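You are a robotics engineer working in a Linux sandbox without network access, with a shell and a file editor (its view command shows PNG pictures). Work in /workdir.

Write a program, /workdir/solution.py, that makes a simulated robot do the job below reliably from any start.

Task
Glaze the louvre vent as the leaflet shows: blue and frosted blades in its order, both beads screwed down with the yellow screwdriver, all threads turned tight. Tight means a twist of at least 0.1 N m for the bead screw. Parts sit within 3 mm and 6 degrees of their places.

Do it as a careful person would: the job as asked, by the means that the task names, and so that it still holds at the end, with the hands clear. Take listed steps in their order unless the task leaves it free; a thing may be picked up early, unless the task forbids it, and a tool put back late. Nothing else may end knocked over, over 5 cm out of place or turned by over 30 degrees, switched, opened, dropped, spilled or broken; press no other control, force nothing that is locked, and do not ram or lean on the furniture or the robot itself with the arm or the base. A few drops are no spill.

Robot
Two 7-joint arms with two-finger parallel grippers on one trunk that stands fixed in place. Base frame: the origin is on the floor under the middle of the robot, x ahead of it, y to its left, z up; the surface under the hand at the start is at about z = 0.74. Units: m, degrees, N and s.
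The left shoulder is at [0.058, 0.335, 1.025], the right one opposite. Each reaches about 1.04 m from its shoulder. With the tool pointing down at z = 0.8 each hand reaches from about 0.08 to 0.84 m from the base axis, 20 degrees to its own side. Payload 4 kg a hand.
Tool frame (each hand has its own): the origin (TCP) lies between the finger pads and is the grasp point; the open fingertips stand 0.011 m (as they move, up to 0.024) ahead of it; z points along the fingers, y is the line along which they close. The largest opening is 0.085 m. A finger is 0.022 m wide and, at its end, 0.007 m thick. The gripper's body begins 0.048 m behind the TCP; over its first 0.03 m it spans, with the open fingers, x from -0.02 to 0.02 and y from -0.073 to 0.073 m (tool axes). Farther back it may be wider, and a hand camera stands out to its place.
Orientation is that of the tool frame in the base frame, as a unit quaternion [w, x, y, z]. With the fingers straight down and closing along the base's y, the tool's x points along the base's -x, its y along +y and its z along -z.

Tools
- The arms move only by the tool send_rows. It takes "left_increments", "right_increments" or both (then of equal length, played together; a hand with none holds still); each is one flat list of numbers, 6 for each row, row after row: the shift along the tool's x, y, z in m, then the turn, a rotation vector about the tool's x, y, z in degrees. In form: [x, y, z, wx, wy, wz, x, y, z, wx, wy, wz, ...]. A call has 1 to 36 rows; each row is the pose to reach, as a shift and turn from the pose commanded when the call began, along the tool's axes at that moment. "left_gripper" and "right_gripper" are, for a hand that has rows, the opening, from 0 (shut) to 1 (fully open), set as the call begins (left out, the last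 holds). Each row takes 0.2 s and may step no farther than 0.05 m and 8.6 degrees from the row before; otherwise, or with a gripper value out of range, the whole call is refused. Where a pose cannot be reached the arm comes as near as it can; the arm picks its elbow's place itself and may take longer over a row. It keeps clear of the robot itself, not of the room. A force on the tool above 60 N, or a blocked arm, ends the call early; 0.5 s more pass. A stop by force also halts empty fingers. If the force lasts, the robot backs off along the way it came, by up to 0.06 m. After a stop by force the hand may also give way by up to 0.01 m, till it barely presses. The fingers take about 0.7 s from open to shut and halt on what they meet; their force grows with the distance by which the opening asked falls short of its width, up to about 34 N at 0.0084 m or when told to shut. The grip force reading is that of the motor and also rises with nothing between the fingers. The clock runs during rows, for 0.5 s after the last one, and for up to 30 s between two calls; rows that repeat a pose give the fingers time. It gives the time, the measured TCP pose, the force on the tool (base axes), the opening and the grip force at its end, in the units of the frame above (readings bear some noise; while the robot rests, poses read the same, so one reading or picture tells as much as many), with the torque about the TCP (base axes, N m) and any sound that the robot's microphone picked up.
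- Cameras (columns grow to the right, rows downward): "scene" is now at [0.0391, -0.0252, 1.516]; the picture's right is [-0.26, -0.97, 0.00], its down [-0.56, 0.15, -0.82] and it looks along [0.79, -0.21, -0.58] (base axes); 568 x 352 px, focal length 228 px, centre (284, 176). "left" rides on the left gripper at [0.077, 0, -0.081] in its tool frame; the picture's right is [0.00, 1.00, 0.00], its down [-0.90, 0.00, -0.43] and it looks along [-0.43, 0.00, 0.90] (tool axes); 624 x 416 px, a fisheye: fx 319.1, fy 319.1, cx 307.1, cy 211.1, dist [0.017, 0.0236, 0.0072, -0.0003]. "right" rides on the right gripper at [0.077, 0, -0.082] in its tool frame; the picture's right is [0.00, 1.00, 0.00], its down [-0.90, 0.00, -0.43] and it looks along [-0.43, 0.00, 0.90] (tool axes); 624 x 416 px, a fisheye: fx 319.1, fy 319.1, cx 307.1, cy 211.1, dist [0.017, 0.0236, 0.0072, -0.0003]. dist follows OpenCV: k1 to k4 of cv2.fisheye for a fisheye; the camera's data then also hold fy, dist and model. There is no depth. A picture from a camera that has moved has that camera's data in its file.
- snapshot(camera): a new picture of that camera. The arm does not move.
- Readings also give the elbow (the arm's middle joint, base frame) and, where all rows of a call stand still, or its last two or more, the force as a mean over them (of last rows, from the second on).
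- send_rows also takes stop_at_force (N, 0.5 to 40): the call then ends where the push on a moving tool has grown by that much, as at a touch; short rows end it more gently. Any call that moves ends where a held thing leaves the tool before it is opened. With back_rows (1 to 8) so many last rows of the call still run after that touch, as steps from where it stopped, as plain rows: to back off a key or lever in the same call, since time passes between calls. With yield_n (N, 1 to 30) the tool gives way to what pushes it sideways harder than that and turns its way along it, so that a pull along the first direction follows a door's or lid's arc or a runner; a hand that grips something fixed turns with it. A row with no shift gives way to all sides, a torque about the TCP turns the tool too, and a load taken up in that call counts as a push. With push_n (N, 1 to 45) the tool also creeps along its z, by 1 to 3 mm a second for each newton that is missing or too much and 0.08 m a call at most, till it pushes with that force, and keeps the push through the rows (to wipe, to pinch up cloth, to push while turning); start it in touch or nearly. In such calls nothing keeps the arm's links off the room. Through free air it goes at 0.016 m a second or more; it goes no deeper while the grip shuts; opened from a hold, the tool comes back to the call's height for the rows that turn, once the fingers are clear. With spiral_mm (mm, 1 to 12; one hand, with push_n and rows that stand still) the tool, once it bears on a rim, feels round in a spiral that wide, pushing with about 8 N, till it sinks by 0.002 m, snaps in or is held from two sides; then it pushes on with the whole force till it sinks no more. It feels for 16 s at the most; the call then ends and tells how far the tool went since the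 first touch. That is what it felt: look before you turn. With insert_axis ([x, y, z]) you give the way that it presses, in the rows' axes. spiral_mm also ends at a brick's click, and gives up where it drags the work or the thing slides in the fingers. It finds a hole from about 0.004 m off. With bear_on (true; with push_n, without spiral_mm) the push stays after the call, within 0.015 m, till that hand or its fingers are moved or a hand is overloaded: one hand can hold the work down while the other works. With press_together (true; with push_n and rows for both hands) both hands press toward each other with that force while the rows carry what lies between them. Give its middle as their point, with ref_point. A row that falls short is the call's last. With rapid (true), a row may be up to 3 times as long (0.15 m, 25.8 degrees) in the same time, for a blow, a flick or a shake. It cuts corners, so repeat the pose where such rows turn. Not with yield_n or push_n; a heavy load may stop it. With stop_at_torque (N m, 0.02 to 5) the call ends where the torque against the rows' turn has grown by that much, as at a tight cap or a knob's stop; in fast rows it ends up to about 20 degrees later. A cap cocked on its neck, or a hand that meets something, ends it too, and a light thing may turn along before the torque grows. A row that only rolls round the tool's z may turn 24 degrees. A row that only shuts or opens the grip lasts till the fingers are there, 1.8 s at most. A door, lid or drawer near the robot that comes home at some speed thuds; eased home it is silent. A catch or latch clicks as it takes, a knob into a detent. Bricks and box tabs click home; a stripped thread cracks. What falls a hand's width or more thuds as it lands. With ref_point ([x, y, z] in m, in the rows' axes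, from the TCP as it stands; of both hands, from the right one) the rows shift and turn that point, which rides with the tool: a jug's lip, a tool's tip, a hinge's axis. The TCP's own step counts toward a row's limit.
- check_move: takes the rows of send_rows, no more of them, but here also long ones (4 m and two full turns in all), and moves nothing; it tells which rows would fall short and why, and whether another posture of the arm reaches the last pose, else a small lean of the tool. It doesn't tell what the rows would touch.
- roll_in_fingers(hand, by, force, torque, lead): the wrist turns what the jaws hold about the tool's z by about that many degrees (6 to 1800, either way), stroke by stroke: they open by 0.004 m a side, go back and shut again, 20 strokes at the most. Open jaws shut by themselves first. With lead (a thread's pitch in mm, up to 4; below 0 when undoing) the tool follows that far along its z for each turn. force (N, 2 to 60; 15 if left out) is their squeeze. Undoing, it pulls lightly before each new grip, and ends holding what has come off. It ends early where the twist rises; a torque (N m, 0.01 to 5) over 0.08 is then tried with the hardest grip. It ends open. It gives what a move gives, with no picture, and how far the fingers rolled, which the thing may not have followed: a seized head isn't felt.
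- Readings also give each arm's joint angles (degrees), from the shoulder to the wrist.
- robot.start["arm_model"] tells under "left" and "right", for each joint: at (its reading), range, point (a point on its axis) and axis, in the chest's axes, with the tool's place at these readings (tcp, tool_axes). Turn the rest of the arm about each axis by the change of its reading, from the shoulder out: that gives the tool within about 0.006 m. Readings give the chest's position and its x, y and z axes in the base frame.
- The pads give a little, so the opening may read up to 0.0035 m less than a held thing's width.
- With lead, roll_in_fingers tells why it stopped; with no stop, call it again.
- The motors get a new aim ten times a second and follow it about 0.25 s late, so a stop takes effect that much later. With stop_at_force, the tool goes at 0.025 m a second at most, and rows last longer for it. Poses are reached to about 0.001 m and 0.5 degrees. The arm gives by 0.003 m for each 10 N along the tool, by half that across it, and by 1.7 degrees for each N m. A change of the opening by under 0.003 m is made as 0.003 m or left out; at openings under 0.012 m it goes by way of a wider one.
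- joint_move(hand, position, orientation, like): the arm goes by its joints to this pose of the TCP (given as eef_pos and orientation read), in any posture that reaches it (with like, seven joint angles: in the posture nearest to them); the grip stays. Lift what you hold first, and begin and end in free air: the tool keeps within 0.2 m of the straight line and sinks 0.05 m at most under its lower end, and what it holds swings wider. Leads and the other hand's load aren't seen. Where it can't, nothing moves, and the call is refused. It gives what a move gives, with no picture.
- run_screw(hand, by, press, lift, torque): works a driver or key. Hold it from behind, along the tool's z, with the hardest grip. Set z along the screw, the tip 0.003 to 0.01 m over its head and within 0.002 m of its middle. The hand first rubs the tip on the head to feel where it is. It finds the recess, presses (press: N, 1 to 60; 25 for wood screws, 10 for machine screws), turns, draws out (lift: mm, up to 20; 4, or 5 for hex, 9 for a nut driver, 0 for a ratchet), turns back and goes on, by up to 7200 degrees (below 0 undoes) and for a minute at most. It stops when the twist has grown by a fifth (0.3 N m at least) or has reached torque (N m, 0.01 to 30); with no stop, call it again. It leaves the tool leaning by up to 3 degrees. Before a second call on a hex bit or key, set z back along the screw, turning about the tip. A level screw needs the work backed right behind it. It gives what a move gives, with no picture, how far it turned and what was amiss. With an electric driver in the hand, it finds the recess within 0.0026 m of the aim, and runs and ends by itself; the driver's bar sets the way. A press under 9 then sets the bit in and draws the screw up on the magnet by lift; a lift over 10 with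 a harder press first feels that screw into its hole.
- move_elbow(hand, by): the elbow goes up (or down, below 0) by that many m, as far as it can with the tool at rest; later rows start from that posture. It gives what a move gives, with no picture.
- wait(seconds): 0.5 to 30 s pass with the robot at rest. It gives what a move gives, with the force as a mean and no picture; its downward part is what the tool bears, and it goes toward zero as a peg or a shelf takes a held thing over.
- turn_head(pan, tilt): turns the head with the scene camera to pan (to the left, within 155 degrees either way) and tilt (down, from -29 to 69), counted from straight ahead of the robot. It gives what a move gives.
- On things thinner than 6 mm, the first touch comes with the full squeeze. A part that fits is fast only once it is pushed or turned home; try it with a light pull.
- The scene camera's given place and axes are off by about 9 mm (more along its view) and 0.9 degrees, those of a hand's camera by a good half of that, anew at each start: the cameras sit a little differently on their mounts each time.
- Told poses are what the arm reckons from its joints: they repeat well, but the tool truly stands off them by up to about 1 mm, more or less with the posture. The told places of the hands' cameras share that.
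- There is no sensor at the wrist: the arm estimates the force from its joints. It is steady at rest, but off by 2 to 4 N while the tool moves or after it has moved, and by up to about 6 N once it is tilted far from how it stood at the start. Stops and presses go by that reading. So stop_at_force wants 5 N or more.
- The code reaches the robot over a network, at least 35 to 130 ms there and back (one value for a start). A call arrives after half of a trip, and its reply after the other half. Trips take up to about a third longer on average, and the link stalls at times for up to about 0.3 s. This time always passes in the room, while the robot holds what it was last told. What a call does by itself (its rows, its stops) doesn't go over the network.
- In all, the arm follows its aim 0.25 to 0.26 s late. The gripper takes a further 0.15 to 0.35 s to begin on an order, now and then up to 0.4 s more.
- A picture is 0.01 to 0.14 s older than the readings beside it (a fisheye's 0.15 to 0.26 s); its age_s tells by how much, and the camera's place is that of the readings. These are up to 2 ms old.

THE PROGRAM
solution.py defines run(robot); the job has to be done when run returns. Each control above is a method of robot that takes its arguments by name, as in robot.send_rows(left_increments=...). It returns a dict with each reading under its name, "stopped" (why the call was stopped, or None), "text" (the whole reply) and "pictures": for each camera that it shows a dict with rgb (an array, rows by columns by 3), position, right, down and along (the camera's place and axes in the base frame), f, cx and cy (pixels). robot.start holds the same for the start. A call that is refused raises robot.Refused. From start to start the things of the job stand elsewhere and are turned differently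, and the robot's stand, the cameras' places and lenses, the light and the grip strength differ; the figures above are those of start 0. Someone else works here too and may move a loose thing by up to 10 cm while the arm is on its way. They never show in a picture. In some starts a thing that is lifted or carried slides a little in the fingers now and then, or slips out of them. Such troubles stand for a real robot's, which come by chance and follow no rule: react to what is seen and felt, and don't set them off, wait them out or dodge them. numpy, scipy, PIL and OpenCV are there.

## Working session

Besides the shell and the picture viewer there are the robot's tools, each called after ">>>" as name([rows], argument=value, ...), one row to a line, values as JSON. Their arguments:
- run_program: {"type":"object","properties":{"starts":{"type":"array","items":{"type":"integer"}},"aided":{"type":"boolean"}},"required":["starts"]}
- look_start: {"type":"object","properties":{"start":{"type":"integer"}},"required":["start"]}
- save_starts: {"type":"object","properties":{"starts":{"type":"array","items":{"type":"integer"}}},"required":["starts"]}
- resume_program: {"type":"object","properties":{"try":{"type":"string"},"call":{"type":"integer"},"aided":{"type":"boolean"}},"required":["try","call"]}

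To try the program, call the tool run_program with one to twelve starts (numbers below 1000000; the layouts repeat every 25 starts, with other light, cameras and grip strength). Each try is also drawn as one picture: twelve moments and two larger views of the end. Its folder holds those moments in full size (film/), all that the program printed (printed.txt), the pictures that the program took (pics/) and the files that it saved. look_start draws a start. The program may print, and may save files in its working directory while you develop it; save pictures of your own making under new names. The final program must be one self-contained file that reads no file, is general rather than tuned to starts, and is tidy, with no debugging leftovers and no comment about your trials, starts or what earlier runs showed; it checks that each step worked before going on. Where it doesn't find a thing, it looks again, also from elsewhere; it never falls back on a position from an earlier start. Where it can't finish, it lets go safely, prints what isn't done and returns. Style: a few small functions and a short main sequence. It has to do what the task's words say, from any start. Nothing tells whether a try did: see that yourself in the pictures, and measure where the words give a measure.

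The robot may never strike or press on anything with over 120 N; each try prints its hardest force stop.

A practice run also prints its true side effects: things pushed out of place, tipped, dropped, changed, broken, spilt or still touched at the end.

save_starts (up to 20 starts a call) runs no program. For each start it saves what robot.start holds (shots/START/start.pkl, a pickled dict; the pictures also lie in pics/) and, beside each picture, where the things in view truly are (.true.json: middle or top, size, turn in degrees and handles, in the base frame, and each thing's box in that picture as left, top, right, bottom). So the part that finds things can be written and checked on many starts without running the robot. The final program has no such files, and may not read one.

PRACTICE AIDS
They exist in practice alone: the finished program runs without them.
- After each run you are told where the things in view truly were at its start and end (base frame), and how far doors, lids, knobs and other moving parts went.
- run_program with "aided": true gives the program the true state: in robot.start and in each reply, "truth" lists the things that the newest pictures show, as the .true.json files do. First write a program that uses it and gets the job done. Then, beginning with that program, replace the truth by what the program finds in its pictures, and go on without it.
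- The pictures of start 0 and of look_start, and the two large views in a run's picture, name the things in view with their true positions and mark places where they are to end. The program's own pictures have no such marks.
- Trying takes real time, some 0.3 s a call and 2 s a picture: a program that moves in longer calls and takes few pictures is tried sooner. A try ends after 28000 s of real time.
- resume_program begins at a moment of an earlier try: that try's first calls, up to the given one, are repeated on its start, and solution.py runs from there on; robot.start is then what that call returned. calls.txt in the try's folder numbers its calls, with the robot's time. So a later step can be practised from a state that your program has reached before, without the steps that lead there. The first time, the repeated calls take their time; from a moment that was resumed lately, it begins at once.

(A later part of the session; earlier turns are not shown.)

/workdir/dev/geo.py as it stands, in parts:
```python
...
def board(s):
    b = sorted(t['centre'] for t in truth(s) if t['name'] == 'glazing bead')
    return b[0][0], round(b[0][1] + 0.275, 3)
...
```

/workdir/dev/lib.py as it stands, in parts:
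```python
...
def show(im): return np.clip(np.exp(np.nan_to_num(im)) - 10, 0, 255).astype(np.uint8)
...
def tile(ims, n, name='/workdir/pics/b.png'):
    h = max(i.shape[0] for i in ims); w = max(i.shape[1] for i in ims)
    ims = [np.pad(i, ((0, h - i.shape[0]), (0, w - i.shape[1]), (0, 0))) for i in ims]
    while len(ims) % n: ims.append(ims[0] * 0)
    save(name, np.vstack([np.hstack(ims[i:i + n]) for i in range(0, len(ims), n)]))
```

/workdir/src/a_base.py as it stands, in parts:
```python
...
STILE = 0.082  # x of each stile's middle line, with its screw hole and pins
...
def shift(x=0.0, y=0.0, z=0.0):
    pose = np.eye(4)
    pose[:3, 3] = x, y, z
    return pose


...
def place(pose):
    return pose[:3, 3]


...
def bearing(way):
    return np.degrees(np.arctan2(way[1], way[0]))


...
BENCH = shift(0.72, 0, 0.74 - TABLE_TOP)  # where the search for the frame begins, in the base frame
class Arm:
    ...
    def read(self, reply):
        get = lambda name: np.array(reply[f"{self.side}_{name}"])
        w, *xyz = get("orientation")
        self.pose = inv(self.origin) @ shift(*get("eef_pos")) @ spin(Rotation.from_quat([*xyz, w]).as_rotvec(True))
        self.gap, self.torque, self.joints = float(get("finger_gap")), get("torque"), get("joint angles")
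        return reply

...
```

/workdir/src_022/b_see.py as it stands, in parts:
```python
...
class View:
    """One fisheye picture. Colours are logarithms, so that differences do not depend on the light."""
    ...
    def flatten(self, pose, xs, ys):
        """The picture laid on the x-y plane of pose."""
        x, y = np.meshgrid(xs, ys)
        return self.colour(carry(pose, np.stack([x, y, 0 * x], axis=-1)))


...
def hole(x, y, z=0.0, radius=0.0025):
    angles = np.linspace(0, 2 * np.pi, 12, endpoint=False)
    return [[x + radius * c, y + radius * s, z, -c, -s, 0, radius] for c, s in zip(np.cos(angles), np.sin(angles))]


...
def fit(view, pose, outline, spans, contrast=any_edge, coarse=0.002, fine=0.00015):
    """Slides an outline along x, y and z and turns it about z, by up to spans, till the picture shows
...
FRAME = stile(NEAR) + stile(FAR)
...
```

```bash
cd /workdir; cat src/c_blades.py src/d_beads.py
```

```text
# ---------------------------------------------------------------- blades
# A blade's axes: x along it, y from its top edge to its bottom edge, z through the glass.

BLADE, BLADE_EDGE, GLASS = rectangle(0, 0, 0.15, 0.07), rectangle(0, 0, 0.15, 0.005), 0.005
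PINCH = shift(y=-0.033) @ turn(X, 90) @ slanted(20)  # the tool on a blade's top edge
RACK = shift(-0.025, 0.3, 0.006)
SWAP = shift(-0.09, 0, 0.13)


def slot(number):
    return shift(0, 0.1 - 0.04 * number, -0.0297) @ turn(X, -50)


def blades_in_rack(view, blue):
    """The top edges of that colour. Frosted blades have green edges; blue ones may glare white."""
    for y in np.linspace(-0.09, 0.09, 6):
        edge = view.flatten(RACK @ shift(y=y), np.arange(-0.066, 0.067, 0.002), np.arange(-0.004, 0.0041, 0.001))
        glass = np.percentile(blueness(edge), 15, axis=1).max()
        green = np.median(np.minimum(-redness(edge), edge[..., 1] - edge[..., 2]), axis=1).max()
        note("rack", y, blue, glass, green)
        if glass > -0.3 and (green < 0.06) == blue:
            yield RACK @ shift(y=y)


def find_blade(left, blue):
    for yaw in (0, -20, 20):
        for edge in blades_in_rack(left.look_from(RACK @ gaze(0.25, yaw, lean=3), grip=0.02), blue):
            view = left.look_from(raised(edge, 0.07) @ slanted(20))
            edge, score = fit(view, edge, BLADE_EDGE, (0.03, 0.01, 0, 3), glass_edge)
            note("edge", score, place(edge), bearing(edge[:, 0]), left.joints)
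            if score > 0.4:
                return edge @ shift(z=-0.035) @ turn(X, -90)
    raise Trouble(f"no {'blue' if blue else 'frosted'} blade is in sight")


def fetch_blade(left, right, blue):
    """The left hand draws a blade from the rack and passes it to the right one, which can lean as the slots do."""
    grasp = find_blade(left, blue) @ PINCH
    left.go(raised(grasp, 0.02))
    left.glide(grasp, step=0.01)
    left.take("blade", GLASS)
    right.go(SWAP @ shift(y=-0.06) @ PINCH, grip=0.03)
    left.lift(0.1)
    left.go(SWAP @ turn(X, 180) @ PINCH)
    left.expect("blade", GLASS)
    right.go(SWAP @ PINCH, step=0.02)
    right.take("blade", GLASS)
    right.source = None
    left.grip(0.03)
    left.go(SWAP @ shift(y=0.07) @ turn(X, 180) @ PINCH)


def measure_blade(view, right, held):
    """Corrects the blade's pose in the right hand by how it stands to the frame. Also returns its colour."""
    guess = right.pose @ held @ shift(z=GLASS / 2)
    colour = np.median(view.flatten(guess, np.linspace(-0.05, 0.05, 21), np.linspace(0, 0.015, 4)), axis=(0, 1))
    face, _ = fit(view, guess, BLADE, (0.024, 0.02, 0, 12), edge_of(colour), coarse=0.003, fine=0.001)
    face, score = fit(view, face, BLADE, (0.0015, 0.0015, 0.007, 0.8), edge_of(colour), coarse=0.0007)
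    frame, frame_score = fit(view, np.eye(4), FRAME, (0.004, 0.003, 0.003, 0.6), red_edge, coarse=0.001)
    slid = inv(guess) @ shift(x=-frame[0, 3]) @ face
    note("blade", score, frame_score, place(slid), bearing(slid[:, 0]), place(frame), bearing(frame[:, 0]), colour)
    if score < 0.4 or frame_score < 0.1:
        raise Trouble("the blade and the frame cannot be made out")
    return held @ shift(*place(slid)[:2]) @ turn(Z, bearing(slid[:, 0])), colour


def slide_home(right, seat, held):
    """Pushes the blade down its slots. Returns whether it got to their end."""
    right.glide(seat @ shift(y=-0.08) @ inv(held), step=0.02)
    for _ in range(3):
        right.glide(seat @ shift(y=0.002) @ inv(held), step=0.005, stop_at_force=8)
        short = -place(inv(seat) @ right.pose @ held)[1]
        note("short", short, right.torque, right.joints)
        if not 0.003 < short < 0.055:
            break
    return short <= 0.003


def blade_is_seated(view, seat, colour):
    top = line((-0.06, -0.035, GLASS / 2), (0.06, -0.035, GLASS / 2), -Y, 0.01)
    seen, score = fit(view, seat, top, (0, 0.015, 0, 0), edge_of(colour))
    note("seated", score, place(inv(seat) @ seen))
    return score > 0.3 and norm(place(inv(seat) @ seen)) < 0.004


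def fit_blade(left, right, again, number, order):
    if not right.holding:
        fetch_blade(left, right, order[number])
    seat, held = slot(number), inv(PINCH)
    ready = seat @ shift(y=-0.1)
    right.go(ready @ inv(held))
    left.go(shift(*place(ready)) @ gaze(0.2, roll=-60, dip=5), grip=OPEN)
    left.lift_elbow()
    for bias in (0, 0.001, -0.001, 0.002, -0.002):
        right.expect("blade", GLASS)
        held, colour = measure_blade(left.look(), right, held)
        if (blueness(colour) > 0.35) != order[number]:
            raise Trouble("the blade in the hand has the wrong colour")
        if slide_home(right, shift(x=bias) @ seat, held):
            grasp = right.aim
            right.grip(0.014)
            right.glide(seat @ shift(y=-0.07) @ inv(held), step=0.02)
            if blade_is_seated(left.look(), seat, colour):
                return
            right.glide(grasp, step=0.01, stop_at_force=8)
            right.grip(0)
        right.glide(ready @ inv(held), step=0.02, rest=2)
    raise Trouble("the blade does not go into its slots")


# ---------------------------------------------------------------- beads
# A bead's axes: at the middle of its top face, x along it.

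BEAD_WIDTH, BORE = 0.028, 0.0032
BEAD_HOLES = hole(-0.11, 0) + hole(0.11, 0) + hole(0, 0, radius=BORE)
BEAD_IN_HAND = hole(-0.11, 0) + 4 * hole(0, 0, radius=BORE) + [
    sample for y in (-0.014, 0.014) for start, end in ((-0.12, -0.095), (-0.03, 0.06))
    for sample in line((start, y, 0), (end, y, 0), np.sign(y) * Y, 0.01, 0.004)]
BEAD = rectangle(0, 0, 0.3, BEAD_WIDTH) + BEAD_HOLES
CLASP = shift(-0.0625, 0, 0.018) @ slanted(25)  # the tool on a bead
PROBES = sorted(itertools.product((0, -0.0013, 0.0013), repeat=2), key=norm)  # shifts to try where a part sticks


def bead_seat(side, roll=0.0):
    """The bead on its stile, or rolled toward the robot on its near edge."""
    edge = BEAD_WIDTH / 2 * np.sin(np.radians(roll))
    return shift(side * STILE, 0, edge) @ turn(Y, -roll) @ shift(z=BEAD_TOP) @ turn(Z, 90)


def easy_roll(right, tool_at):
    """The least roll at which the hand is within its reach."""
    return next((roll for roll in range(0, 30, 2) if norm(right.reach(raised(tool_at(roll), 0.02))) < 0.72), 30)


def bead_on_stile(right, side):
    """The pose of a bead that lies on that stile, or None; and whether it is down on its pins."""
    view = right.look_from(shift(side * STILE) @ turn(Y, -28) @ gaze(0.24, yaw=90), grip=OPEN)
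    bead, score = fit(view, bead_seat(side), BEAD_HOLES, (0.024, 0.024, 0.009, 9), coarse=0.0015)
    off = inv(bead_seat(side)) @ bead
    note("bead seat", side, score, place(off), bearing(off[:, 0]))
    seated = score > 0.9 and norm(place(off)) < 0.0045 and abs(bearing(off[:, 0])) < 0.7
    return bead if score > 0.7 and bead[2, 3] > 0.006 else None, seated


def find_bead(right):
    """Looks where the beads are laid out, then wider for one that lies askew."""
    for x, y, lean, askew in ((-0.025, -0.27, 12, 24), (-0.05, -0.35, 25, 90), (0.02, -0.22, 18, 90)):
        view = right.look_from(shift(x, y, BOARD_TOP) @ gaze(0.36, lean=lean), grip=OPEN)
        for lane in np.arange(-0.2, -0.5, -0.06):
            bead = shift(-0.025, lane, -0.046)
            bead, _ = fit(view, bead, BEAD[::3], (0.12, 0.03, 0, askew), red_edge, coarse=0.009, fine=0.003)
            bead, score = fit(view, bead, BEAD, (0.008, 0.003, 0, 1), red_edge)
            note("bead", lane, score, place(bead), bearing(bead[:, 0]))
            if score > 0.34:
                return bead @ turn(Z, 180 * (bearing(bead[:, 0]) < -60))
    raise Trouble("no bead is in sight")


def pick_bead(right, bead):
    clasp = lambda roll: shift(z=-BEAD_TOP / 2) @ turn(X, -roll) @ shift(z=BEAD_TOP / 2) @ CLASP
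    grip = clasp(easy_roll(right, lambda roll: bead @ clasp(roll)))
    view = right.look_from(raised(bead @ grip, 0.07), grip=0.045)
    bead, score = fit(view, bead, BEAD_HOLES, (0.008, 0.008, 0.012, 1.5), coarse=0.0015)
    note("bead near", score, place(bead), bearing(bead[:, 0]), right.joints)
    if score < 0.7:
        raise Trouble("the bead is no longer where it was")
    right.go(raised(bead @ grip, 0.025))
    right.glide(bead @ grip, step=0.005, stop_at_force=8)
    right.take("bead", BEAD_WIDTH)
    right.lift(0.085 - bead[2, 3])


def measure_bead(right, pose, held, pitches, spans):
    """Brings the bead to pose and corrects how it lies in the hand. Also returns the picture."""
    view = right.look_from(pose @ inv(held))
    right.expect("bead", BEAD_WIDTH)
    guess, jaws = right.pose @ held, shift(*place(CLASP))
    wood = np.median(view.flatten(guess, np.linspace(-0.02, 0.03, 11), [-0.007, 0.007]), axis=(0, 1))
    bead, score = best(fit(view, guess @ jaws @ turn(Y, pitch) @ inv(jaws), BEAD_IN_HAND, spans, edge_of(wood), coarse=0.0015)
                       for pitch in pitches)
    note("bead held", score, place(inv(guess) @ bead), rotvec(inv(guess) @ bead))
    if score < 0.35:
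        raise Trouble("the bead cannot be made out in the hand")
    return inv(right.pose) @ bead, view


def lower_bead(right, goal):
    """Sets the bead down on its pins, feeling round for them."""
    right.go(raised(goal, 0.025))
    for dx, dy in PROBES:
        right.go(shift(dx, dy, 0.014) @ goal, step=0.02)
        right.glide(shift(dx, dy, -0.003) @ goal, step=0.003, stop_at_force=6)
        note("bead down", place(right.pose) - place(goal), right.torque, right.joints)
        if right.pose[2, 3] < goal[2, 3] + 0.004:
            return
    raise Trouble("the bead does not go onto its pins")


def fit_bead(left, right, again, side):
    left.park()
    right.park()
    bead, seated = bead_on_stile(right, side) if again else (None, False)
    if seated:
        return
    pick_bead(right, find_bead(right) if bead is None else bead)
    over_frame = shift(-0.01, 0, 0.12) @ turn(Y, -20) @ turn(Z, 90)
    held, _ = measure_bead(right, over_frame, inv(CLASP), range(-9, 10), (0.015, 0.003, 0.005, 1.5))
    roll = easy_roll(right, lambda roll: bead_seat(side, roll) @ inv(held))
    held, view = measure_bead(right, shift(-0.05 * side, 0, 0.03) @ bead_seat(side, roll), held, [0], (0.015, 0, 0, 0))
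    holes = hole(-STILE, 0) + (hole(STILE, 0, BEAD_TOP, BORE) if side == NEAR else hole(STILE, 0))
    frame, score = fit(view, np.eye(4), holes, (0.005, 0.005, 0.004, 1.5), coarse=0.001)
    note("holes", roll, score, place(frame), bearing(frame[:, 0]))
    if score < 0.7:
        raise Trouble("the frame's holes cannot be made out")
    frame = raised(frame, -frame[2, 3])
    lower_bead(right, frame @ bead_seat(side, roll) @ inv(held))
    right.rebase(frame)
    right.grip(0.04)
    right.glide(right.aim @ shift(z=-0.04), step=0.02)
    if not bead_on_stile(right, side)[1]:
        raise Trouble("the bead does not lie on its pins")
```

```bash
cd /workdir; cat src/e_screws.py src/f_driver.py src/g_main.py src/dev_wrap.py
```

```text
# ---------------------------------------------------------------- screws
# A screw's axes: at the middle of its head's top, z from its tip to its head.

HEAD_WIDTH = 0.0105
HEAD, SHANK = cylinder(HEAD_WIDTH / 2, 0, -0.004), cylinder(0.0023, -0.004, -SCREW_LENGTH)
STANDING, LYING = shift(z=SCREW_LENGTH), shift(0.009, 0, 0.006) @ turn(Y, 78)
STANDING_GRIP = shift(-0.0015, 0, -0.0075) @ slanted(38) @ shift(*-FINGER_CORNER)
LYING_GRIP = shift(0.0036, 0, -0.0064) @ slanted(78) @ shift(*-FINGER_CORNER)
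UPRIGHT = turn(X, -90)  # a screw or the driver in an upright plane
FIXTURES = [(shift(-0.025, 0, BOARD_TOP), 0.165, 0.42), (shift(z=BEAD_TOP), 0.11, 0.164),  # top, half sizes
            (shift(-0.141, -0.355, -0.052), 0.015, 0.04), (shift(-0.116, -0.246, -0.056), 0.005, 0.054),
            (shift(0.061, -0.246, -0.056), 0.005, 0.054), (shift(-0.025, 0.3, -0.04), 0.09, 0.11)]


def screw_seat(side, proud=0.008):
    return shift(side * STILE, 0, BEAD_TOP + proud)


def stands(screw):
    return screw[2, 2] > 0.7


def brass_spots(view, middle, grain=0.0007):
    """Where the picture shows brass things of a screw's size, other than in the beads."""
    steps = np.arange(-0.2, 0.2, grain)
    mask = np.uint8(brass(view.flatten(middle, steps, steps), grain) > 0.35)
    mask = cv2.morphologyEx(cv2.morphologyEx(mask, cv2.MORPH_OPEN, np.ones((3, 3))), cv2.MORPH_CLOSE, np.ones((7, 7)))
    _, _, sizes, centres = cv2.connectedComponentsWithStats(mask)
    beads = view.project([place(screw_seat(side)) for side in (FAR, NEAR)])
    for size, centre in zip(sizes * grain, centres * grain + steps[0]):
        spot = carry(middle, [*centre, 0])
        if 4e-5 < size[4] * grain < 3e-4 and size[2:4].max() < 0.035 and norm(beads - view.project(spot), axis=1).min() > 20:
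            yield spot


def loose_screws(right):
    """Searches the board and the table round it, and looks at each screw from two sides."""
    for x, y in ((-0.13, -0.13), (-0.11, -0.38), (-0.14, -0.26), (0.03, -0.3), (-0.1, -0.52), (-0.14, 0.08), (0.03, -0.48),
                 (-0.23, -0.3), (-0.23, -0.05), (0.1, -0.24), (-0.1, -0.7), (-0.16, 0.22)):
        middle = shift(x, y, BOARD_TOP + 0.008)
        for spot in brass_spots(right.look_from(middle @ gaze(0.22, lean=8), grip=OPEN), middle):
            views = [right.look_from(shift(*spot) @ gaze(0.21, roll=roll, lean=8)) for roll in (-18, 18)]
            ways = [STANDING] + [turn(Z, yaw) @ LYING for yaw in range(0, 360, 10)]
            fits = [locate(views, shift(*spot[:2], floor), [HEAD, SHANK], ways, 0.02) for floor in (BOARD_TOP, TABLE_TOP)]
            screw, score = best(fits)
            note("screw", spot, [round(float(f[1]), 2) for f in fits], place(screw), screw[:3, 2])
            if score > 0.25:
                yield screw


def find_screw(right, side):
    """A loose screw. For the far bead, one that stands is best."""
    lying = None
    for screw in loose_screws(right):
        if side == NEAR or stands(screw):
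            return screw
        lying = screw
    if lying is None:
        raise Trouble("no screw is in sight")
    return lying


def close_up(view, plane, parts, turns):
    """Locates a screw from above, where its head may glare white."""
    return best(locate([view], plane, parts, turns, 0.006, feature) for feature in (brass, glare))


def clearance(tool, boxes):
    """How far the slightly open fingers stay from the boxes."""
    fingers = [(x, side * y, z) for x in np.linspace(-0.011, 0.011, 5) for side in (-1, 1)
               for y, z in ((0.011, 0.024), (0.018, 0.024), (0.02, 0.012), (0.022, 0), (0.028, -0.015))]
    local = [(carry(inv(top) @ tool, fingers), half) for top, *half in boxes]
    return min(np.maximum((np.abs(points[:, :2]) - half).max(axis=1), points[:, 2]).min() for points, half in local)


def pick_screw(right, screw, boxes):
    """Lifts the screw by its head. Returns the tool's pose on it."""
    grip, rest, yaws = (STANDING_GRIP, STANDING, [0]) if stands(screw) else (LYING_GRIP, LYING, range(-9, 10, 3))
    if stands(screw):
        ways = [screw @ turn(Z, yaw) for yaw in sorted(range(-90, 91, 15), key=abs)]
        screw = max(ways, key=lambda way: min(clearance(way @ grip, boxes), 0.003, 0.71 - norm(right.reach(way @ grip))))
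    else:
        right.settle(right.standoff(screw @ grip))
    view = right.look_from(raised(screw @ grip, 0.1), raised(screw @ grip, 0.035), grip=0.022)
    screw, score = close_up(view, screw @ inv(rest), [HEAD, SHANK], [turn(Z, yaw) @ rest for yaw in yaws])
    note("screw near", score, place(screw), bearing(screw[:, 0]), clearance(screw @ grip, boxes), right.joints)
    if score < 0.25:
        raise Trouble("the screw is no longer where it was")
    right.go(raised(screw @ grip, 0.02))
    right.glide(screw @ grip, step=0.004, stop_at_force=5)
    right.take("screw", HEAD_WIDTH)
    right.lift(0.055 - screw[2, 3])
    return grip


def side_view(left, side):
    """The left camera's picture, and the upright plane through the screw's hole that faces it."""
    view, mouth = left.look(), screw_seat(side, 0)
    return view, mouth @ turn(Z, bearing(place(mouth) - place(view.pose)) - 90) @ turn(X, 90)


def watch(left, side, yaw=0):
    """Looks at a screw's hole from the left, and from yaw degrees nearer the robot. The wrist follows only so far."""
    eye = screw_seat(side, 0) @ turn(Z, yaw) @ shift(-0.0044, 0.1876, 0.1012) @ turn(Z, min(15 - yaw, 0))
    left.go(eye @ turn(X, -70) @ slanted(25) @ shift(-0.077, 0, 0.081), grip=0.03, rest=2)
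    return side_view(left, side)


def find_head(view, plane):
    """The top of the head of the screw in the hole, in the plane's axes; None if there is none."""
    head, score = locate([view], plane @ shift(y=0.006), [HEAD], [UPRIGHT], 0.006, hidden=[cylinder(0.003, 0.02, -0.02)], grain=0.0002)
    note("head", score, place(inv(plane) @ head)) if score < 0.4 else None
    return place(inv(plane) @ head) if score > 0.15 else None


def screw_is_in(left, side):
    head = find_head(*watch(left, side))
    note("screw in", head)
    left.park()
    return head is not None and abs(head[0]) < 0.004 and head[1] < 0.0115


def aim_screw(left, right, side, hover, grip):
    """The held screw's pose with its tip at the hole: the right camera lines it up along the bead, the left one across."""
    view = right.look_from(shift(x=-0.035) @ hover @ grip)
    right.expect("screw", HEAD_WIDTH)
    mouth, score = fit(view, screw_seat(side, 0), hole(0, 0, radius=BORE), (0.006, 0.006, 0, 0), coarse=0.001)
    head, head_score = close_up(view, right.pose @ inv(grip), [HEAD], [np.eye(4)])
    along = mouth[1, 3] - head[1, 3] + (right.pose @ inv(grip))[1, 3]
    note("aim right", score, place(mouth), head_score, place(inv(right.pose @ inv(grip)) @ head), right.joints)
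    right.go(shift(y=along) @ hover @ grip, step=0.02)
    view, plane = watch(left, side)
    mouth, mouth_score = fit(view, screw_seat(side, 0), hole(0, 0, radius=BORE), (0.005, 0, 0.003, 0), coarse=0.001)
    tip, tip_score = locate([view], plane @ shift(y=0.008), [cylinder(0.0023, 0.008, 0)], [UPRIGHT], 0.007,
                            hidden=[cylinder(0.006, 0.02, 0.008)], grain=0.0002)
    note("aim left", mouth_score, place(mouth), tip_score, place(tip), left.joints)
    if min(score, mouth_score) < 0.35 or min(head_score, tip_score) < 0.15:
        raise Trouble("the screw and its hole cannot be made out")
    return shift(*(place(mouth) - place(tip)) * [1, 0, 1]) @ right.pose


def insert_screw(left, right, side, grip):
    hover = screw_seat(side, SCREW_LENGTH + 0.008) @ turn(Z, 10)
    if grip is LYING_GRIP:
        right.rise()
        right.settle(raised(hover @ grip, 0.1))
    if right.pose[1, 3] < -0.18:
        right.go(shift(-0.02, -0.18, 0.02) @ hover @ grip)  # round the open blades, where a screw would be lost
    right.go(shift(-0.035, 0, 0.02) @ hover @ grip)
    mouth = aim_screw(left, right, side, hover, grip)
    for dx, dy in PROBES:
        right.go(shift(dx, dy, 0.004) @ mouth)
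        right.glide(shift(dx, dy, -0.008) @ mouth, step=0.002, stop_at_force=5)
        note("screw down", place(right.pose) - place(mouth), right.gap)
        if right.pose[2, 3] < mouth[2, 3] - 0.005:
            break
    else:
        raise Trouble("the screw does not go into its hole")
    right.grip(0.02)
    right.go(raised(right.pose, 0.05), step=0.02)
    if not screw_is_in(left, side):
        raise Trouble("the screw does not stand in its hole")
    if grip is LYING_GRIP:
        right.withdraw()


def fit_screw(left, right, again, side):
    """A screw that lies can be stood up only at the near bead; from there it can be moved on."""
    if again and screw_is_in(left, side):
        return
    right.park()
    if not (again and side == FAR and screw_is_in(left, NEAR)):
        boxes = FIXTURES + [(find_driver(right) @ shift(0.02, 0, 0.016), 0.055, 0.017)]
        grip = pick_screw(right, find_screw(right, side), boxes)
        if side == NEAR or grip is STANDING_GRIP:
            return insert_screw(left, right, side, grip)
        insert_screw(left, right, NEAR, grip)
    insert_screw(left, right, FAR, pick_screw(right, screw_seat(NEAR), [(shift(z=BEAD_TOP), 0.11, 0.164)]))


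# ---------------------------------------------------------------- screwdriver
# Its axes: in the thick of the handle, x toward the tip.

DRIVER_LENGTH, HANDLE_WIDTH = 0.169, 0.0335
YELLOW_PARTS = [carry(turn(Y, 90), np.vstack(rings)) for rings in (
    (cylinder(0.016, -0.018, -0.026), cylinder(0.009, -0.034, -0.034)), (cylinder(0.012, 0.044, 0.067),))]
POINT = np.vstack([cylinder(0.0006, 0, 0), cylinder(0.0025, 0.0036, 0.012)])
DRIVER_GRIP = shift(z=0.011) @ turn(Z, 180) @ DOWN
HOLD = place(inv(DRIVER_GRIP))  # where the jaws meet the handle's axis, from the TCP
STROKE = 46.5  # to either side: a quarter turn and the play of the cross
STAGES = np.linspace(STROKE, -STROKE, 4)
RECESS, PRESS, TIGHT = 0.0025, 0.0045, 0.25


def yellow(image, grain):
    shade = yellowness(image)
    return np.nan_to_num(np.clip((shade - np.nanmedian(shade) - 0.1) / 0.4, 0, 1))


def find_driver(right):
    for x, y in ((-0.03, -0.36), (-0.13, -0.25), (-0.1, -0.55), (0.1, -0.45), (0, 0), (-0.15, 0), (-0.1, -0.75)):
        middle = shift(x, y, ground(x, y) + 0.015)
        view = right.look_from(middle @ gaze(0.3, lean=10), grip=OPEN)
        driver, score = locate([view], middle, YELLOW_PARTS, [turn(Z, yaw) for yaw in range(0, 360, 4)], 0.14,
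                               yellow, grain=0.001, rim=0.004)
        note("driver", score, place(driver), bearing(driver[:, 0]))
        if score > 0.42:
            return raised(driver, ground(*driver[:2, 3]) - ground(x, y))
    raise Trouble("the screwdriver is nowhere in sight")


class Driver:
    """The screwdriver in the right hand."""

    def __init__(self, right):
        self.right, self.home, self.tip = right, None, None
        self.proud = {}  # how high each screw's head stood before it was turned

    def pick(self):
        """Takes the handle from above. The place where it first lay is its home."""
        right, driver = self.right, find_driver(self.right)
        right.settle(right.standoff(driver @ DRIVER_GRIP))
        view = right.look_from(raised(driver @ DRIVER_GRIP, 0.09), grip=0.06)
        driver, score = locate([view], driver, YELLOW_PARTS, [turn(Z, yaw) for yaw in range(-6, 7)], 0.025,
                               yellow, grain=0.0005, rim=0.003)
        note("driver near", score, place(driver), bearing(driver[:, 0]), right.joints)
        if score < 0.3:
            raise Trouble("the screwdriver is no longer where it was")
        right.go(raised(driver @ DRIVER_GRIP, 0.035))
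        right.glide(driver @ DRIVER_GRIP, step=0.005, stop_at_force=8)
        self.home = driver if self.home is None else self.home
        right.take("screwdriver", HANDLE_WIDTH)
        self.track(np.array([-DRIVER_LENGTH, 0, 0.023]))
        right.lift(0.08)

    def track(self, tip):
        """Notes where the tip now is in the hand, and so how the hand must stand to lay the driver back."""
        self.tip, lean = tip, spin(np.degrees(np.cross(-X, (tip - HOLD) / norm(tip - HOLD))))
        self.right.source = self.home @ shift(DRIVER_LENGTH) @ turn(Z, 180) @ DOWN @ inv(shift(*tip) @ lean)

    def stand_up(self):
        upright = shift(-0.02, -0.27, 0.23) @ turn(Z, 10) @ slanted(90)
        self.right.roll_joint(0)
        self.right.go(upright)
        self.right.settle(upright)
        note("upright", self.right.joints)


class Bit:
    """The driver's tip over one screw. The handle creeps in the jaws, so a Kalman filter keeps track of the
    tip in the hand, of the screw's head, and of the extra offset that the arm has at the end of a stroke."""

    def __init__(self, left, driver, side):
        self.left, self.right, self.driver, self.side = left, driver.right, driver, side
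        self.state = np.r_[driver.tip, place(screw_seat(side)), 0, 0, 0]
        self.doubt = np.diag(np.square([4, 8, 8, 2, 1.5, 2, 1, 1, 1]) * 1e-6)
        self.heading = bearing(self.state[3:6] - self.right.shoulder)
        self.angle, self.idle = STROKE, np.zeros(len(STAGES) - 1)

    def head(self, angle):
        return self.state[3:6] - self.state[6:] * (STROKE - angle) / (2 * STROKE)

    def pose(self, angle, height, press=0.0):
        """The tool's pose with the driver upright and its tip at that height over the head. Under a press
        the arm gives upward and forward, which is allowed for."""
        shaft = carry(slanted(90), self.state[:3] - HOLD)
        tool = turn(Z, self.heading + angle) @ spin(np.degrees(np.cross(shaft / norm(shaft), -Z))) @ slanted(90)
        give = carry(turn(Z, self.heading), carry(turn(Z, angle), X) * 0.32 + X * 0.2) + Z
        return shift(*self.head(angle) + height * Z - press * give) @ tool @ shift(*-self.state[:3])

    def swing(self, end, height, press=0.0, first=(), rest=0):
        angles = np.linspace(self.angle, end, int(abs(end - self.angle) / 8) + 2)[1:]
        stopped = self.right.send([*first, *(self.pose(angle, height, press) for angle in [*angles, *[end] * rest])])
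        self.angle = end
        if stopped:
            raise Trouble(stopped)

    def observe(self, view, plane, reach=0.005):
        """Takes in how the tip stands to the head in a picture. Returns the height of the head."""
        self.right.expect("screwdriver", HANDLE_WIDTH, 0.005)
        head, tool, eye = find_head(view, plane), self.right.pose, place(inv(plane) @ view.pose)
        if head is None:
            raise Trouble("the screw is not in its hole")
        ways = np.array([plane[:3, 0], Z - plane[:3, 2] * eye[1] / eye[2]])
        rows = np.hstack([ways @ tool[:3, :3], -ways, ways * (STROKE - self.angle) / (2 * STROKE)])
        guess = plane @ shift(*head[:2] + rows @ self.state + ways @ place(tool))
        tip, score = locate([view], guess, [POINT], [UPRIGHT], reach, lambda image, _: -image[..., 0], grain=0.0002)
        note("see", int(self.angle), score, np.round(head[:2] * 1000, 1), np.round(place(inv(guess) @ tip)[:2] * 1000, 1), np.round(self.state * 1000, 1), np.round((carry(tool, self.state[:3]) - self.head(self.angle)) * 1000, 1))
        if score < 0.15:
            raise Trouble("the screwdriver's tip cannot be made out")
        gain = self.doubt @ rows.T @ inv(rows @ self.doubt @ rows.T + np.diag([0.0004, 0.001]) ** 2)
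        self.state += gain @ place(inv(guess) @ tip)[:2]
        self.doubt -= gain @ rows @ self.doubt
        self.driver.track(self.state[:3].copy())
        return head[1]

    def line_up(self, height, reach):
        """Looks at the tip from two sides, at the start of a stroke."""
        self.right.go(self.pose(STROKE, height))
        for yaw in (35 * self.side, 0):
            self.observe(*watch(self.left, self.side, yaw), reach)

    def twist(self):
        """The mean of what the arm feels and of what its lag tells, in N m."""
        lag = rotvec(self.right.pose @ inv(self.right.aim))[2]
        note("  twist", (self.right.torque[2] + lag / 1.7) / 2, self.right.torque[2], lag, np.round((carry(self.right.pose, self.state[:3]) - self.head(self.angle)) * 1000, 1), self.right.gap)
        return (self.right.torque[2] + lag / 1.7) / 2

    def tare(self):
        """A stroke through the air shows what the arm reads without a load."""
        self.right.aim = self.right.pose
        for stage, end in enumerate(STAGES[1:]):
            self.swing(end, 0.005)
            self.idle[stage] = self.twist()

    def stroke(self):
        """Sets the tip into the head, turns and draws it out. Returns "tight", "astray" or None."""
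        self.right.aim, outcome = self.right.pose, None
        setting = [self.pose(STROKE, *depth) for depth in ((0.002,), (0,), (-RECESS,), (-RECESS, PRESS))]
        for stage, end in enumerate(STAGES[1:]):
            self.swing(end, -RECESS, PRESS, first=[] if stage else setting)
            twist = self.twist() - self.idle[stage]
            if norm((carry(self.right.pose, self.state[:3]) - self.head(end))[:2]) > 0.003:
                outcome = "astray"
            elif twist > TIGHT:
                self.swing(end - 7.5, -RECESS, PRESS)
                outcome = "tight" if self.twist() - self.idle[stage] > TIGHT else None
            else:
                self.idle[stage] += 0.3 * twist
            if outcome:
                break
        if outcome == "tight":
            self.swing(self.angle + 4, -RECESS, rest=2)
        self.swing(self.angle, 0.004, first=[self.pose(self.angle, -RECESS)], rest=1)
        self.doubt += np.diag(np.square([0.5, 1, 1, 0.15, 0.15, 0.25, 0.1, 0.1, 0.1]) * 1e-6)
        note("stroke", outcome, self.idle)
        return outcome


def tighten_screw(left, right, again, side, driver):
    """Turns one screw tight, while the left camera watches."""
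    if not right.holding:
        driver.pick()
        driver.stand_up()
    bit, outcome = Bit(left, driver, side), None
    right.go(bit.pose(0, 0.05))
    right.lift_elbow()
    bit.line_up(0.016, 0.012)
    bit.line_up(0.005, 0.005)
    bit.tare()
    for _ in range(32):
        height = bit.observe(*side_view(left, side))
        if height < max(0.0052, driver.proud.setdefault(side, height) - 0.0017) and outcome == "tight":
            break
        bit.swing(STROKE, 0.004, rest=1)
        if outcome == "astray":
            bit.line_up(0.004, 0.005)
        else:
            bit.observe(*side_view(left, side))
        outcome = bit.stroke()
    else:
        raise Trouble("the screw does not come tight")
    note("tight", right.joints, left.joints)
    left.park()
    right.go(bit.pose(0, 0.05))


def return_driver(left, right, again, driver):
    for _ in range(3):
        right.withdraw()
        off = inv(driver.home) @ find_driver(right)
        note("driver back", place(off), bearing(off[:, 0]))
        if norm(place(off)) < 0.025 and abs(bearing(off[:, 0])) < 15:
            return right.park()
        driver.pick()
    raise Trouble("the screwdriver does not stay in its place")


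# ---------------------------------------------------------------- the job

def survey(left, right, again, order):
    """Finds the frame, checks both hand cameras against it and reads the leaflet's order."""
    left.settle(inv(left.origin) @ shift(0.56, 0.2, 1.04) @ slanted(30))
    right.settle(inv(right.origin) @ shift(0.56, -0.22, 1.06) @ slanted(35))
    right.rebase(find_frame(right, inv(right.origin) @ BENCH))
    left.rebase(inv(left.origin) @ right.origin)
    left.park()
    calibrate(right)
    order[:] = read_leaflet(right)
    right.park()
    calibrate(left)
    left.park()


def persist(left, right, name, step, *details):
    """Does one step; after any trouble it clears the hands away and starts the step afresh."""
    for attempt in range(6):
        try:
            if attempt and step is not survey:
                left.withdraw()
                right.withdraw()
            step(left, right, attempt > 0, *details)
            return True
        except (Trouble, right.robot.Refused) as trouble:
            print(f"{name}: {str(trouble)[:70]}")
            note("TROUBLE", name, trouble)
    return False


def let_go(arm):
    """Puts down what the hand still holds and takes the hand away. A blade is laid on the table."""
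    if arm.source is None:
        arm.source = shift(-0.03, -0.5, TABLE_TOP + 0.025) @ turn(X, -50) @ PINCH
    try:
        arm.withdraw()
    except (Trouble, arm.robot.Refused) as trouble:
        print(f"letting go: {trouble}")


def run(robot):
    left, right = Arm(robot, "left"), Arm(robot, "right")
    order, driver, sides = [], Driver(right), ((FAR, "far"), (NEAR, "near"))
    steps = [("reading the leaflet", survey, order),
             *((f"blade {number + 1}", fit_blade, number, order) for number in range(6)),
             *((f"{name} bead", fit_bead, side) for side, name in sides),
             *((f"{name} screw", fit_screw, side) for side, name in sides),
             *((f"tightening the {name} screw", tighten_screw, side, driver) for side, name in sides),
             ("putting the screwdriver back", return_driver, driver)]
    while steps and persist(left, right, *steps[0]):
        steps.pop(0)
    if steps:
        let_go(left)
        let_go(right)
        print("Not done:", ", ".join(name for name, *_ in steps))




# ---- development wrapper
import pickle, os, glob, time as _time
np.set_printoptions(precision=4, suppress=True, linewidth=220)
_LOG = open('notes.txt', 'w')
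_STATE = {'t': 0}
def note(*a):
    print(f"[{_STATE['t']:.0f}|{_STATE.get('n', 0)}]", *[round(float(x), 4) if isinstance(x, (float, np.floating)) else x for x in a], file=_LOG, flush=True)
class Recorder:
    """Records replies; with REPLAY = (folder, calls) it first replays that many of an earlier try."""
    def __init__(s, robot):
        s._r, s.Refused, s.n, s.old, s.out = robot, robot.Refused, 0, [], open('record.pkl', 'wb')
        if REPLAY:
            f = open(f'/workdir/runs/{REPLAY[0]}/record.pkl', 'rb')
            s.old = [pickle.load(f) for _ in range(REPLAY[1] + 1)]
        s.start = s._keep('start', {}, s._unpack(s.old[0][2]) if s.old else robot.start)
    def _unpack(s, r):
        if isinstance(r, str): return r
        return {**r, 'pictures': {k: {**c, 'rgb': cv2.imdecode(c['rgb'], 1)} for k, c in (r.get('pictures') or {}).items()}}
    def _keep(s, name, kw, r):
        small = r if isinstance(r, str) else {**r, 'pictures': {k: {**c, 'rgb': cv2.imencode('.png', c['rgb'])[1]} for k, c in (r.get('pictures') or {}).items()}}
        pickle.dump((name, kw, small), s.out); s.out.flush()
        if isinstance(r, str):
            note('REFUSED', name, r[:200]); raise s.Refused(r)
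        _STATE['t'] = r.get('time', _STATE['t']); _STATE['n'] = s.n
        odd = [(k, str(r[k])[:160]) for k in r if not any(w in k for w in ('_', 'joint', 'chest', 'head pan', 'time', 'text', 'pictures', 'taken', 'truth', 'stopped'))]
        if odd: note('EXTRA', odd)
        if r.get('stopped'): note('STOP', r['stopped'][:110])
        return r
    def __getattr__(s, name):
        def call(**kw):
            s.n += 1
            if s.n < len(s.old):
                assert s.old[s.n][0] == name, (s.n, s.old[s.n][0], name)
                return s._keep(name, s.old[s.n][1], s._unpack(s.old[s.n][2]))
            try: r = getattr(s._r, name)(**kw)
            except s.Refused as e: r = str(e)
            return s._keep(name, kw, r)
        return call
_run = run
def run(robot):
    t = _time.time(); note('wall', _time.strftime('%H:%M:%S'))
    try: _run(Recorder(robot))
    except Exception as e:
        import traceback; note(traceback.format_exc()); print('EXC', repr(e)[:100])
    finally: note('end', 'wall', _time.strftime('%H:%M:%S'), 'cpu', _time.process_time())
```

```bash
cd /workdir; cat dev/lib.py dev/cal.py dev/cal3.py; ls runs | tail -30; ls runs/027* | head -40
```

```text
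import sys, pickle, json, time; sys.path.insert(0,'/workdir/dev')
from geo import truth, board, start, save
import glob, os
for f in sorted(glob.glob('/workdir/src/[a-g]_*.py')): exec(compile(open(f).read(), f, 'exec'))
np.set_printoptions(precision=4, suppress=True, linewidth=220)
def note(*a): print(*[round(float(x), 4) if isinstance(x, (float, np.floating)) else x for x in a])
def show(im): return np.clip(np.exp(np.nan_to_num(im)) - 10, 0, 255).astype(np.uint8)
def record(run):
    f = open(f'/workdir/runs/{run}/record.pkl', 'rb'); out = []
    while True:
        try: n, kw, r = pickle.load(f)
        except EOFError: return out
        if not isinstance(r, str):
            for c in (r.get('pictures') or {}).values(): c['rgb'] = cv2.imdecode(c['rgb'], 1)
        out.append((n, kw, r))
class Done(BaseException): pass
class Replay:
    Refused = RuntimeError
    def __init__(s, run): s.rec = record(run); s.n = 0; s.start = s.rec[0][2]
    def __getattr__(s, name):
        def call(**kw):
            s.n += 1
            if s.n >= len(s.rec) or s.rec[s.n][0] != name: raise Done((s.n, name))
            if isinstance(s.rec[s.n][2], str): raise RuntimeError(s.rec[s.n][2])
            return s.rec[s.n][2]
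        return call
def tile(ims, n, name='/workdir/pics/b.png'):
    h = max(i.shape[0] for i in ims); w = max(i.shape[1] for i in ims)
    ims = [np.pad(i, ((0, h - i.shape[0]), (0, w - i.shape[1]), (0, 0))) for i in ims]
    while len(ims) % n: ims.append(ims[0] * 0)
    save(name, np.vstack([np.hstack(ims[i:i + n]) for i in range(0, len(ims), n)]))
exec(open('/workdir/dev/lib.py').read())
# collects find_frame and calibration views of runs into a pickle (told poses in base frame)
out={}
for run_ in sys.argv[1:]:
    rec=[]; f=open(f'/workdir/runs/{run_}/record.pkl','rb')
    for i in range(31):
        try: n,kw,r=pickle.load(f)
        except EOFError: break
        if n=='snapshot':
            p=r['pictures'][kw['camera']]; rec.append((i,kw['camera'],p))
    out[run_]=rec
pickle.dump(out,open('/workdir/dev/cal.pkl','wb'))
exec(open('/workdir/dev/lib.py').read())
from multiprocessing import Pool
cv2.setNumThreads(1)
data=pickle.load(open('/workdir/dev/cal.pkl','rb'))
class A:
    def __init__(s,pics,origin,side): s.p=list(pics); s.origin=origin; s.mount=np.eye(4); s.side=side; s.sign=1; s.log=None
    def look_from(s,*a,**k):
        if not s.p: raise Trouble('no more')
        p=s.p.pop(0); return View({**p,'rgb':cv2.imdecode(p['rgb'],1)},s.origin,s.mount)
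    def rebase(s,f): s.origin=s.origin@f
LOG=[]
def note(*a): LOG.append(a)
def one(run_):
    n=int(run_.split('start')[1])%25; bx,by=board(n)[:2]; F=shift(bx+0.025,by,0.819); rec=data[run_]
    R=[p for i,c,p in rec if c=='right']; L=[p for i,c,p in rec if c=='left']; s=run_.ljust(12); t=time.time()
    try:
        f=find_frame(A(R[:1],BENCH,'right'),np.eye(4)); e=inv(F)@BENCH@f; s+=' find %.2f %5.1f %5.1f'%(LOG[-1][1],*place(e)[:2]*1000)
    except Trouble as x: s+=' find FAIL'
    s+=' %.1fs'%(time.time()-t)
    rng=np.random.default_rng(n)
    for side,P in(('right',R[1:6]),('left',L[:5])):
        s+=' | '
        for k in range(int(sys.argv[1])):
            a=A(P,F@shift(*rng.uniform(-1,1,2)*float(sys.argv[2]))@turn(Z,rng.uniform(-1,1)),side); t=time.time()
            try: calibrate(a); e=inv(F)@a.origin; s+='[%d %.2f %4.1f %4.1f %5.2f]'%(LOG[-1][2],LOG[-1][3],*place(e)[:2]*1000,bearing(e[:,0]))
            except Trouble as x: s+='[FAIL]'
    return s+' %.1fs'%(time.time()-t)
with Pool(8) as p:
    for s in p.imap(one,list(data)): print(s)
020_start16
020_start4
021_start1
021_start11
021_start16
021_start4
022_start1
022_start11
022_start13
022_start18
022_start22
022_start4
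022_start7
022_start9
023_start13
024_start13
025_start0
026_start0
027_start27
027_start28
027_start30
027_start33
027_start35
027_start37
027_start39
027_start40
027_start42
027_start44
027_start45
027_start48
runs/027_start27:
calls.txt
film
film.png
notes.txt
pics
printed.txt
record.pkl
solution.py

runs/027_start28:
calls.txt
film
film.png
notes.txt
pics
printed.txt
record.pkl
solution.py

runs/027_start30:
calls.txt
film
film.png
notes.txt
pics
printed.txt
record.pkl
solution.py

runs/027_start33:
calls.txt
film
film.png
notes.txt
pics
printed.txt
record.pkl
solution.py
```

```bash
cd /workdir; cat > dev/ff.py <<'EOF'
exec(open('/workdir/dev/lib.py').read())
data=pickle.load(open('/workdir/dev/cal.pkl','rb'))
ims=[]
for run_ in ('027_start45','027_start33','027_start48','027_start27'):
    n=int(run_.split('start')[1])%25; bx,by=board(n)[:2]; F=shift(bx+0.025,by,0.819); rec=data[run_]
    R=[p for i,c,p in rec if c=='right']
    for p in R[:2]:
        v=View({**p,'rgb':cv2.imdecode(p['rgb'],1)},F,np.eye(4))
        im=show(v.flatten(np.eye(4),np.arange(-0.16,0.16,0.001),np.arange(0.2,-0.2,-0.001)))
        ims.append(im)
tile(ims,4)
EOF
python dev/ff.py
```

```text
(no output)
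```

View /workdir/pics/b.png

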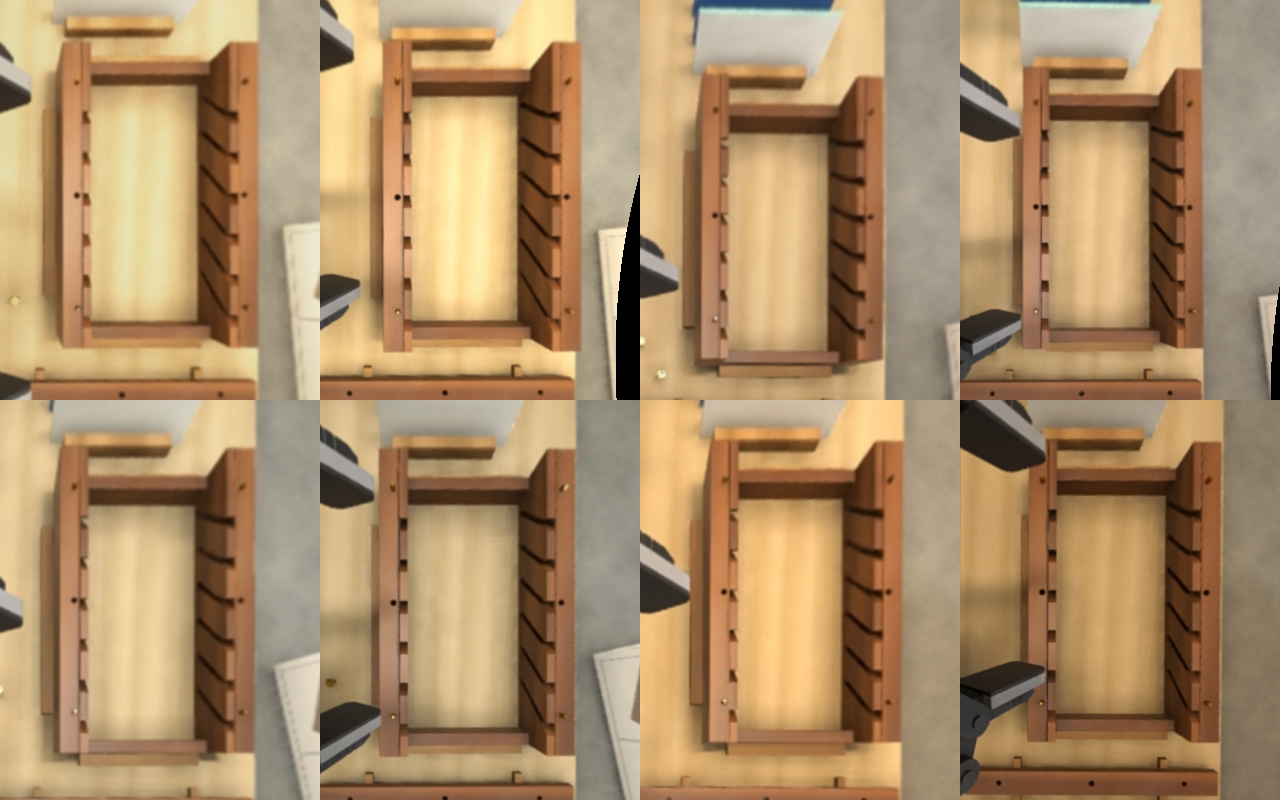

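```bash
cd /workdir; cat > dev/ff2.py <<'EOF'
exec(open('/workdir/dev/lib.py').read())
from multiprocessing import Pool
cv2.setNumThreads(1)
data=pickle.load(open('/workdir/dev/cal.pkl','rb'))
HOLES=hole(-STILE,0)+hole(STILE,0)
def one(run_):
    n=int(run_.split('start')[1])%25; bx,by=board(n)[:2]; F=shift(bx+0.025,by,0.819); rec=data[run_]
    R=[p for i,c,p in rec if c=='right']; p=R[0]; s=run_.ljust(12)
    v=View({**p,'rgb':cv2.imdecode(p['rgb'],1)},F,np.eye(4)); below=inv(F)@BENCH@shift(y=-0.15)
    f0,_=fit(v, below, FRAME[::3], (0.2, 0.35, 0, 20), red_edge, coarse=0.011, fine=0.004)
    s+=' c %5.1f %5.1f %4.1f'%(*place(f0)[:2]*1000,bearing(f0[:,0]))
    for out,sp in ((FRAME[::4]+3*HOLES,(0.04,0.02,0,3)),(FRAME[::4]+3*HOLES,(0.04,0.02,0.01,3))):
        t=time.time()
        f,sc=fit(v,f0,out,sp,red_edge,coarse=0.0025,fine=0.001)
        hs=fit(v,f,HOLES,(0.002,0.002,0.004,0.5),red_edge)[1]
        s+=' | %.2f %.2f %5.1f %5.1f %5.1f %4.1f %.1fs'%(sc,hs,*place(f)*1000,bearing(f[:,0]),time.time()-t)
    return s
print(len(FRAME))
with Pool(2) as p:
    for s in p.imap(one,list(data)): print(s)
EOF
OMP_NUM_THREADS=1 python dev/ff2.py; grep -h -E "calibrate|frame " runs/027_start48/notes.txt
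```

```text
348
021_start1   c  -6.9   0.5  0.0 | 0.41 0.44  -8.6  -1.2   0.0 -0.3 0.1s | 0.42 0.45  -7.7   0.5  -3.3 -0.3 0.8s
021_start11  c  -4.3   0.6  0.0 | 0.39 0.37  -3.4  -0.3   0.0 -0.3 0.1s | 0.40 0.37  -2.6   2.2  -3.3 -0.0 0.8s
021_start16  c   0.2   6.7  0.2 | 0.46 0.53  -3.1   2.6   0.0 -1.1 0.1s | 0.47 0.61  -0.6   4.2  -3.3 -1.3 0.8s
021_start4   c  -0.0   0.0  0.0 | 0.37 0.41  -1.7   2.5   0.0 -0.3 0.1s | 0.38 0.50  -0.9   0.0  -3.3  0.8 0.8s
022_start1   c  -6.9  -3.1  0.0 | 0.42 0.43  -7.8  -1.5   0.0 -0.2 0.1s | 0.44 0.46  -6.9   0.2  -3.3 -0.3 0.8s
022_start11  c  -4.3   0.6  0.0 | 0.39 0.41  -3.4  -0.3   0.0 -0.0 0.1s | 0.41 0.40  -1.8   3.1  -5.0 -0.0 0.8s
022_start13  c   3.6  -0.5  1.2 | 0.42 0.52   1.8   3.6   0.0 -1.1 0.1s | 0.43 0.47   2.7   4.4  -1.6 -0.8 0.8s
022_start18  c   2.8   6.7 -1.0 | 0.38 0.36   1.2   6.0   0.0 -0.8 0.1s | 0.38 0.37   2.0   7.6  -3.3 -0.8 0.7s
022_start22  c  -0.0   0.6  0.0 | 0.41 0.45  -2.5   3.1   0.0 -1.2 0.1s | 0.41 0.45  -1.7   3.9  -1.6 -1.2 0.8s
022_start4   c  -0.0   3.6  0.0 | 0.37 0.42  -3.3   0.3   0.0  0.5 0.1s | 0.39 0.43  -1.7   0.3  -3.3  0.8 0.8s
022_start7   c  -0.0   5.7  0.0 | 0.31 0.35  -3.3   3.2   0.0 -0.8 0.1s | 0.35 0.41   0.8   3.3  -6.6  1.3 0.8s
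022_start9   c   9.9  -8.8  0.0 | 0.36 0.49   9.9  -8.8   0.0 -0.0 0.1s | 0.38 0.46  -8.5  -5.5  11.7 -0.5 0.8s
027_start27  c   3.4  10.2 -1.0 | 0.47 0.61   2.5   6.1   0.0  0.6 0.1s | 0.50 0.61   5.9   7.7  -5.0  0.5 0.8s
027_start28  c  -1.0  -2.6  0.0 | 0.37 0.43  -1.0  -3.4   0.0  0.3 0.2s | 0.39 0.52   6.5  -3.4 -10.0  0.5 0.8s
027_start30  c  -0.0  -1.6  1.0 | 0.43 0.60  -0.8  -2.4   0.0  0.5 0.1s | 0.42 0.57   0.0  -2.4  -1.7  0.5 0.8s
027_start33  c -14.8 -24.7 -1.0 | 0.36 0.45 -14.7 -20.5   0.0  0.0 0.1s | 0.41 0.49  -2.9 -12.5 -13.3 -0.7 0.8s
027_start35  c  -4.3   5.7 -1.2 | 0.37 0.54 -13.4   6.7   0.0 -0.9 0.1s | 0.41 0.44 -30.1   7.0   6.6 -0.2 0.7s
027_start37  c  -6.9  -2.6 -1.2 | 0.31 0.36 -36.7   8.9   0.0 -0.2 0.1s | 0.37 0.40  -2.7  -0.9 -13.3  0.6 0.7s
027_start39  c  -1.0   2.1  0.0 | 0.46 0.57  -2.6   1.2   0.0 -1.2 0.1s | 0.46 0.57  -2.6   1.2   0.0 -1.2 0.7s
027_start40  c   2.6   1.0  0.0 | 0.37 0.56   1.8  -4.0   0.0  0.3 0.1s | 0.38 0.35 -29.9  11.0  10.0 -0.2 0.7s
027_start42  c   3.6  -6.8  0.0 | 0.41 0.52   2.0  -5.9   0.0 -0.3 0.1s | 0.44 0.52   2.8  -4.3  -3.3 -0.0 0.7s
027_start44  c   0.1   5.1 -1.0 | 0.36 0.42  -2.4   2.6   0.0 -1.0 0.1s | 0.38 0.45   0.0   1.0  -5.0  0.6 0.7s
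027_start45  c -28.3  11.9  0.0 | 0.37 0.47  -3.3   6.1   0.0 -1.3 0.1s | 0.38 0.62   0.9   2.8  -5.0  0.8 0.7s
027_start48  c  -3.3  -4.1  0.0 | 0.40 0.55  -5.8   0.9   0.0 -2.0 0.1s | 0.39 0.62  -1.6  -1.6  -5.0 -0.3 0.7s
[19|4] frame 0.4231 [-0.0037 -0.0031  0.    ] 0.1924
[36|16] calibrate right 29 0.8044 [-2.2304 -4.8341  7.7524  0.0886  0.1268 -1.4635  5.1409  3.5993  1.2229] [0.7214 0.0005 0.819 ] 1.4152
[66|30] calibrate left 29 0.7671 [-4.7116  2.9895 -3.8259  0.0421  0.9684  0.1348  2.7274  3.1445 -0.3432] [0.719  0.0001 0.819 ] -0.1508
```

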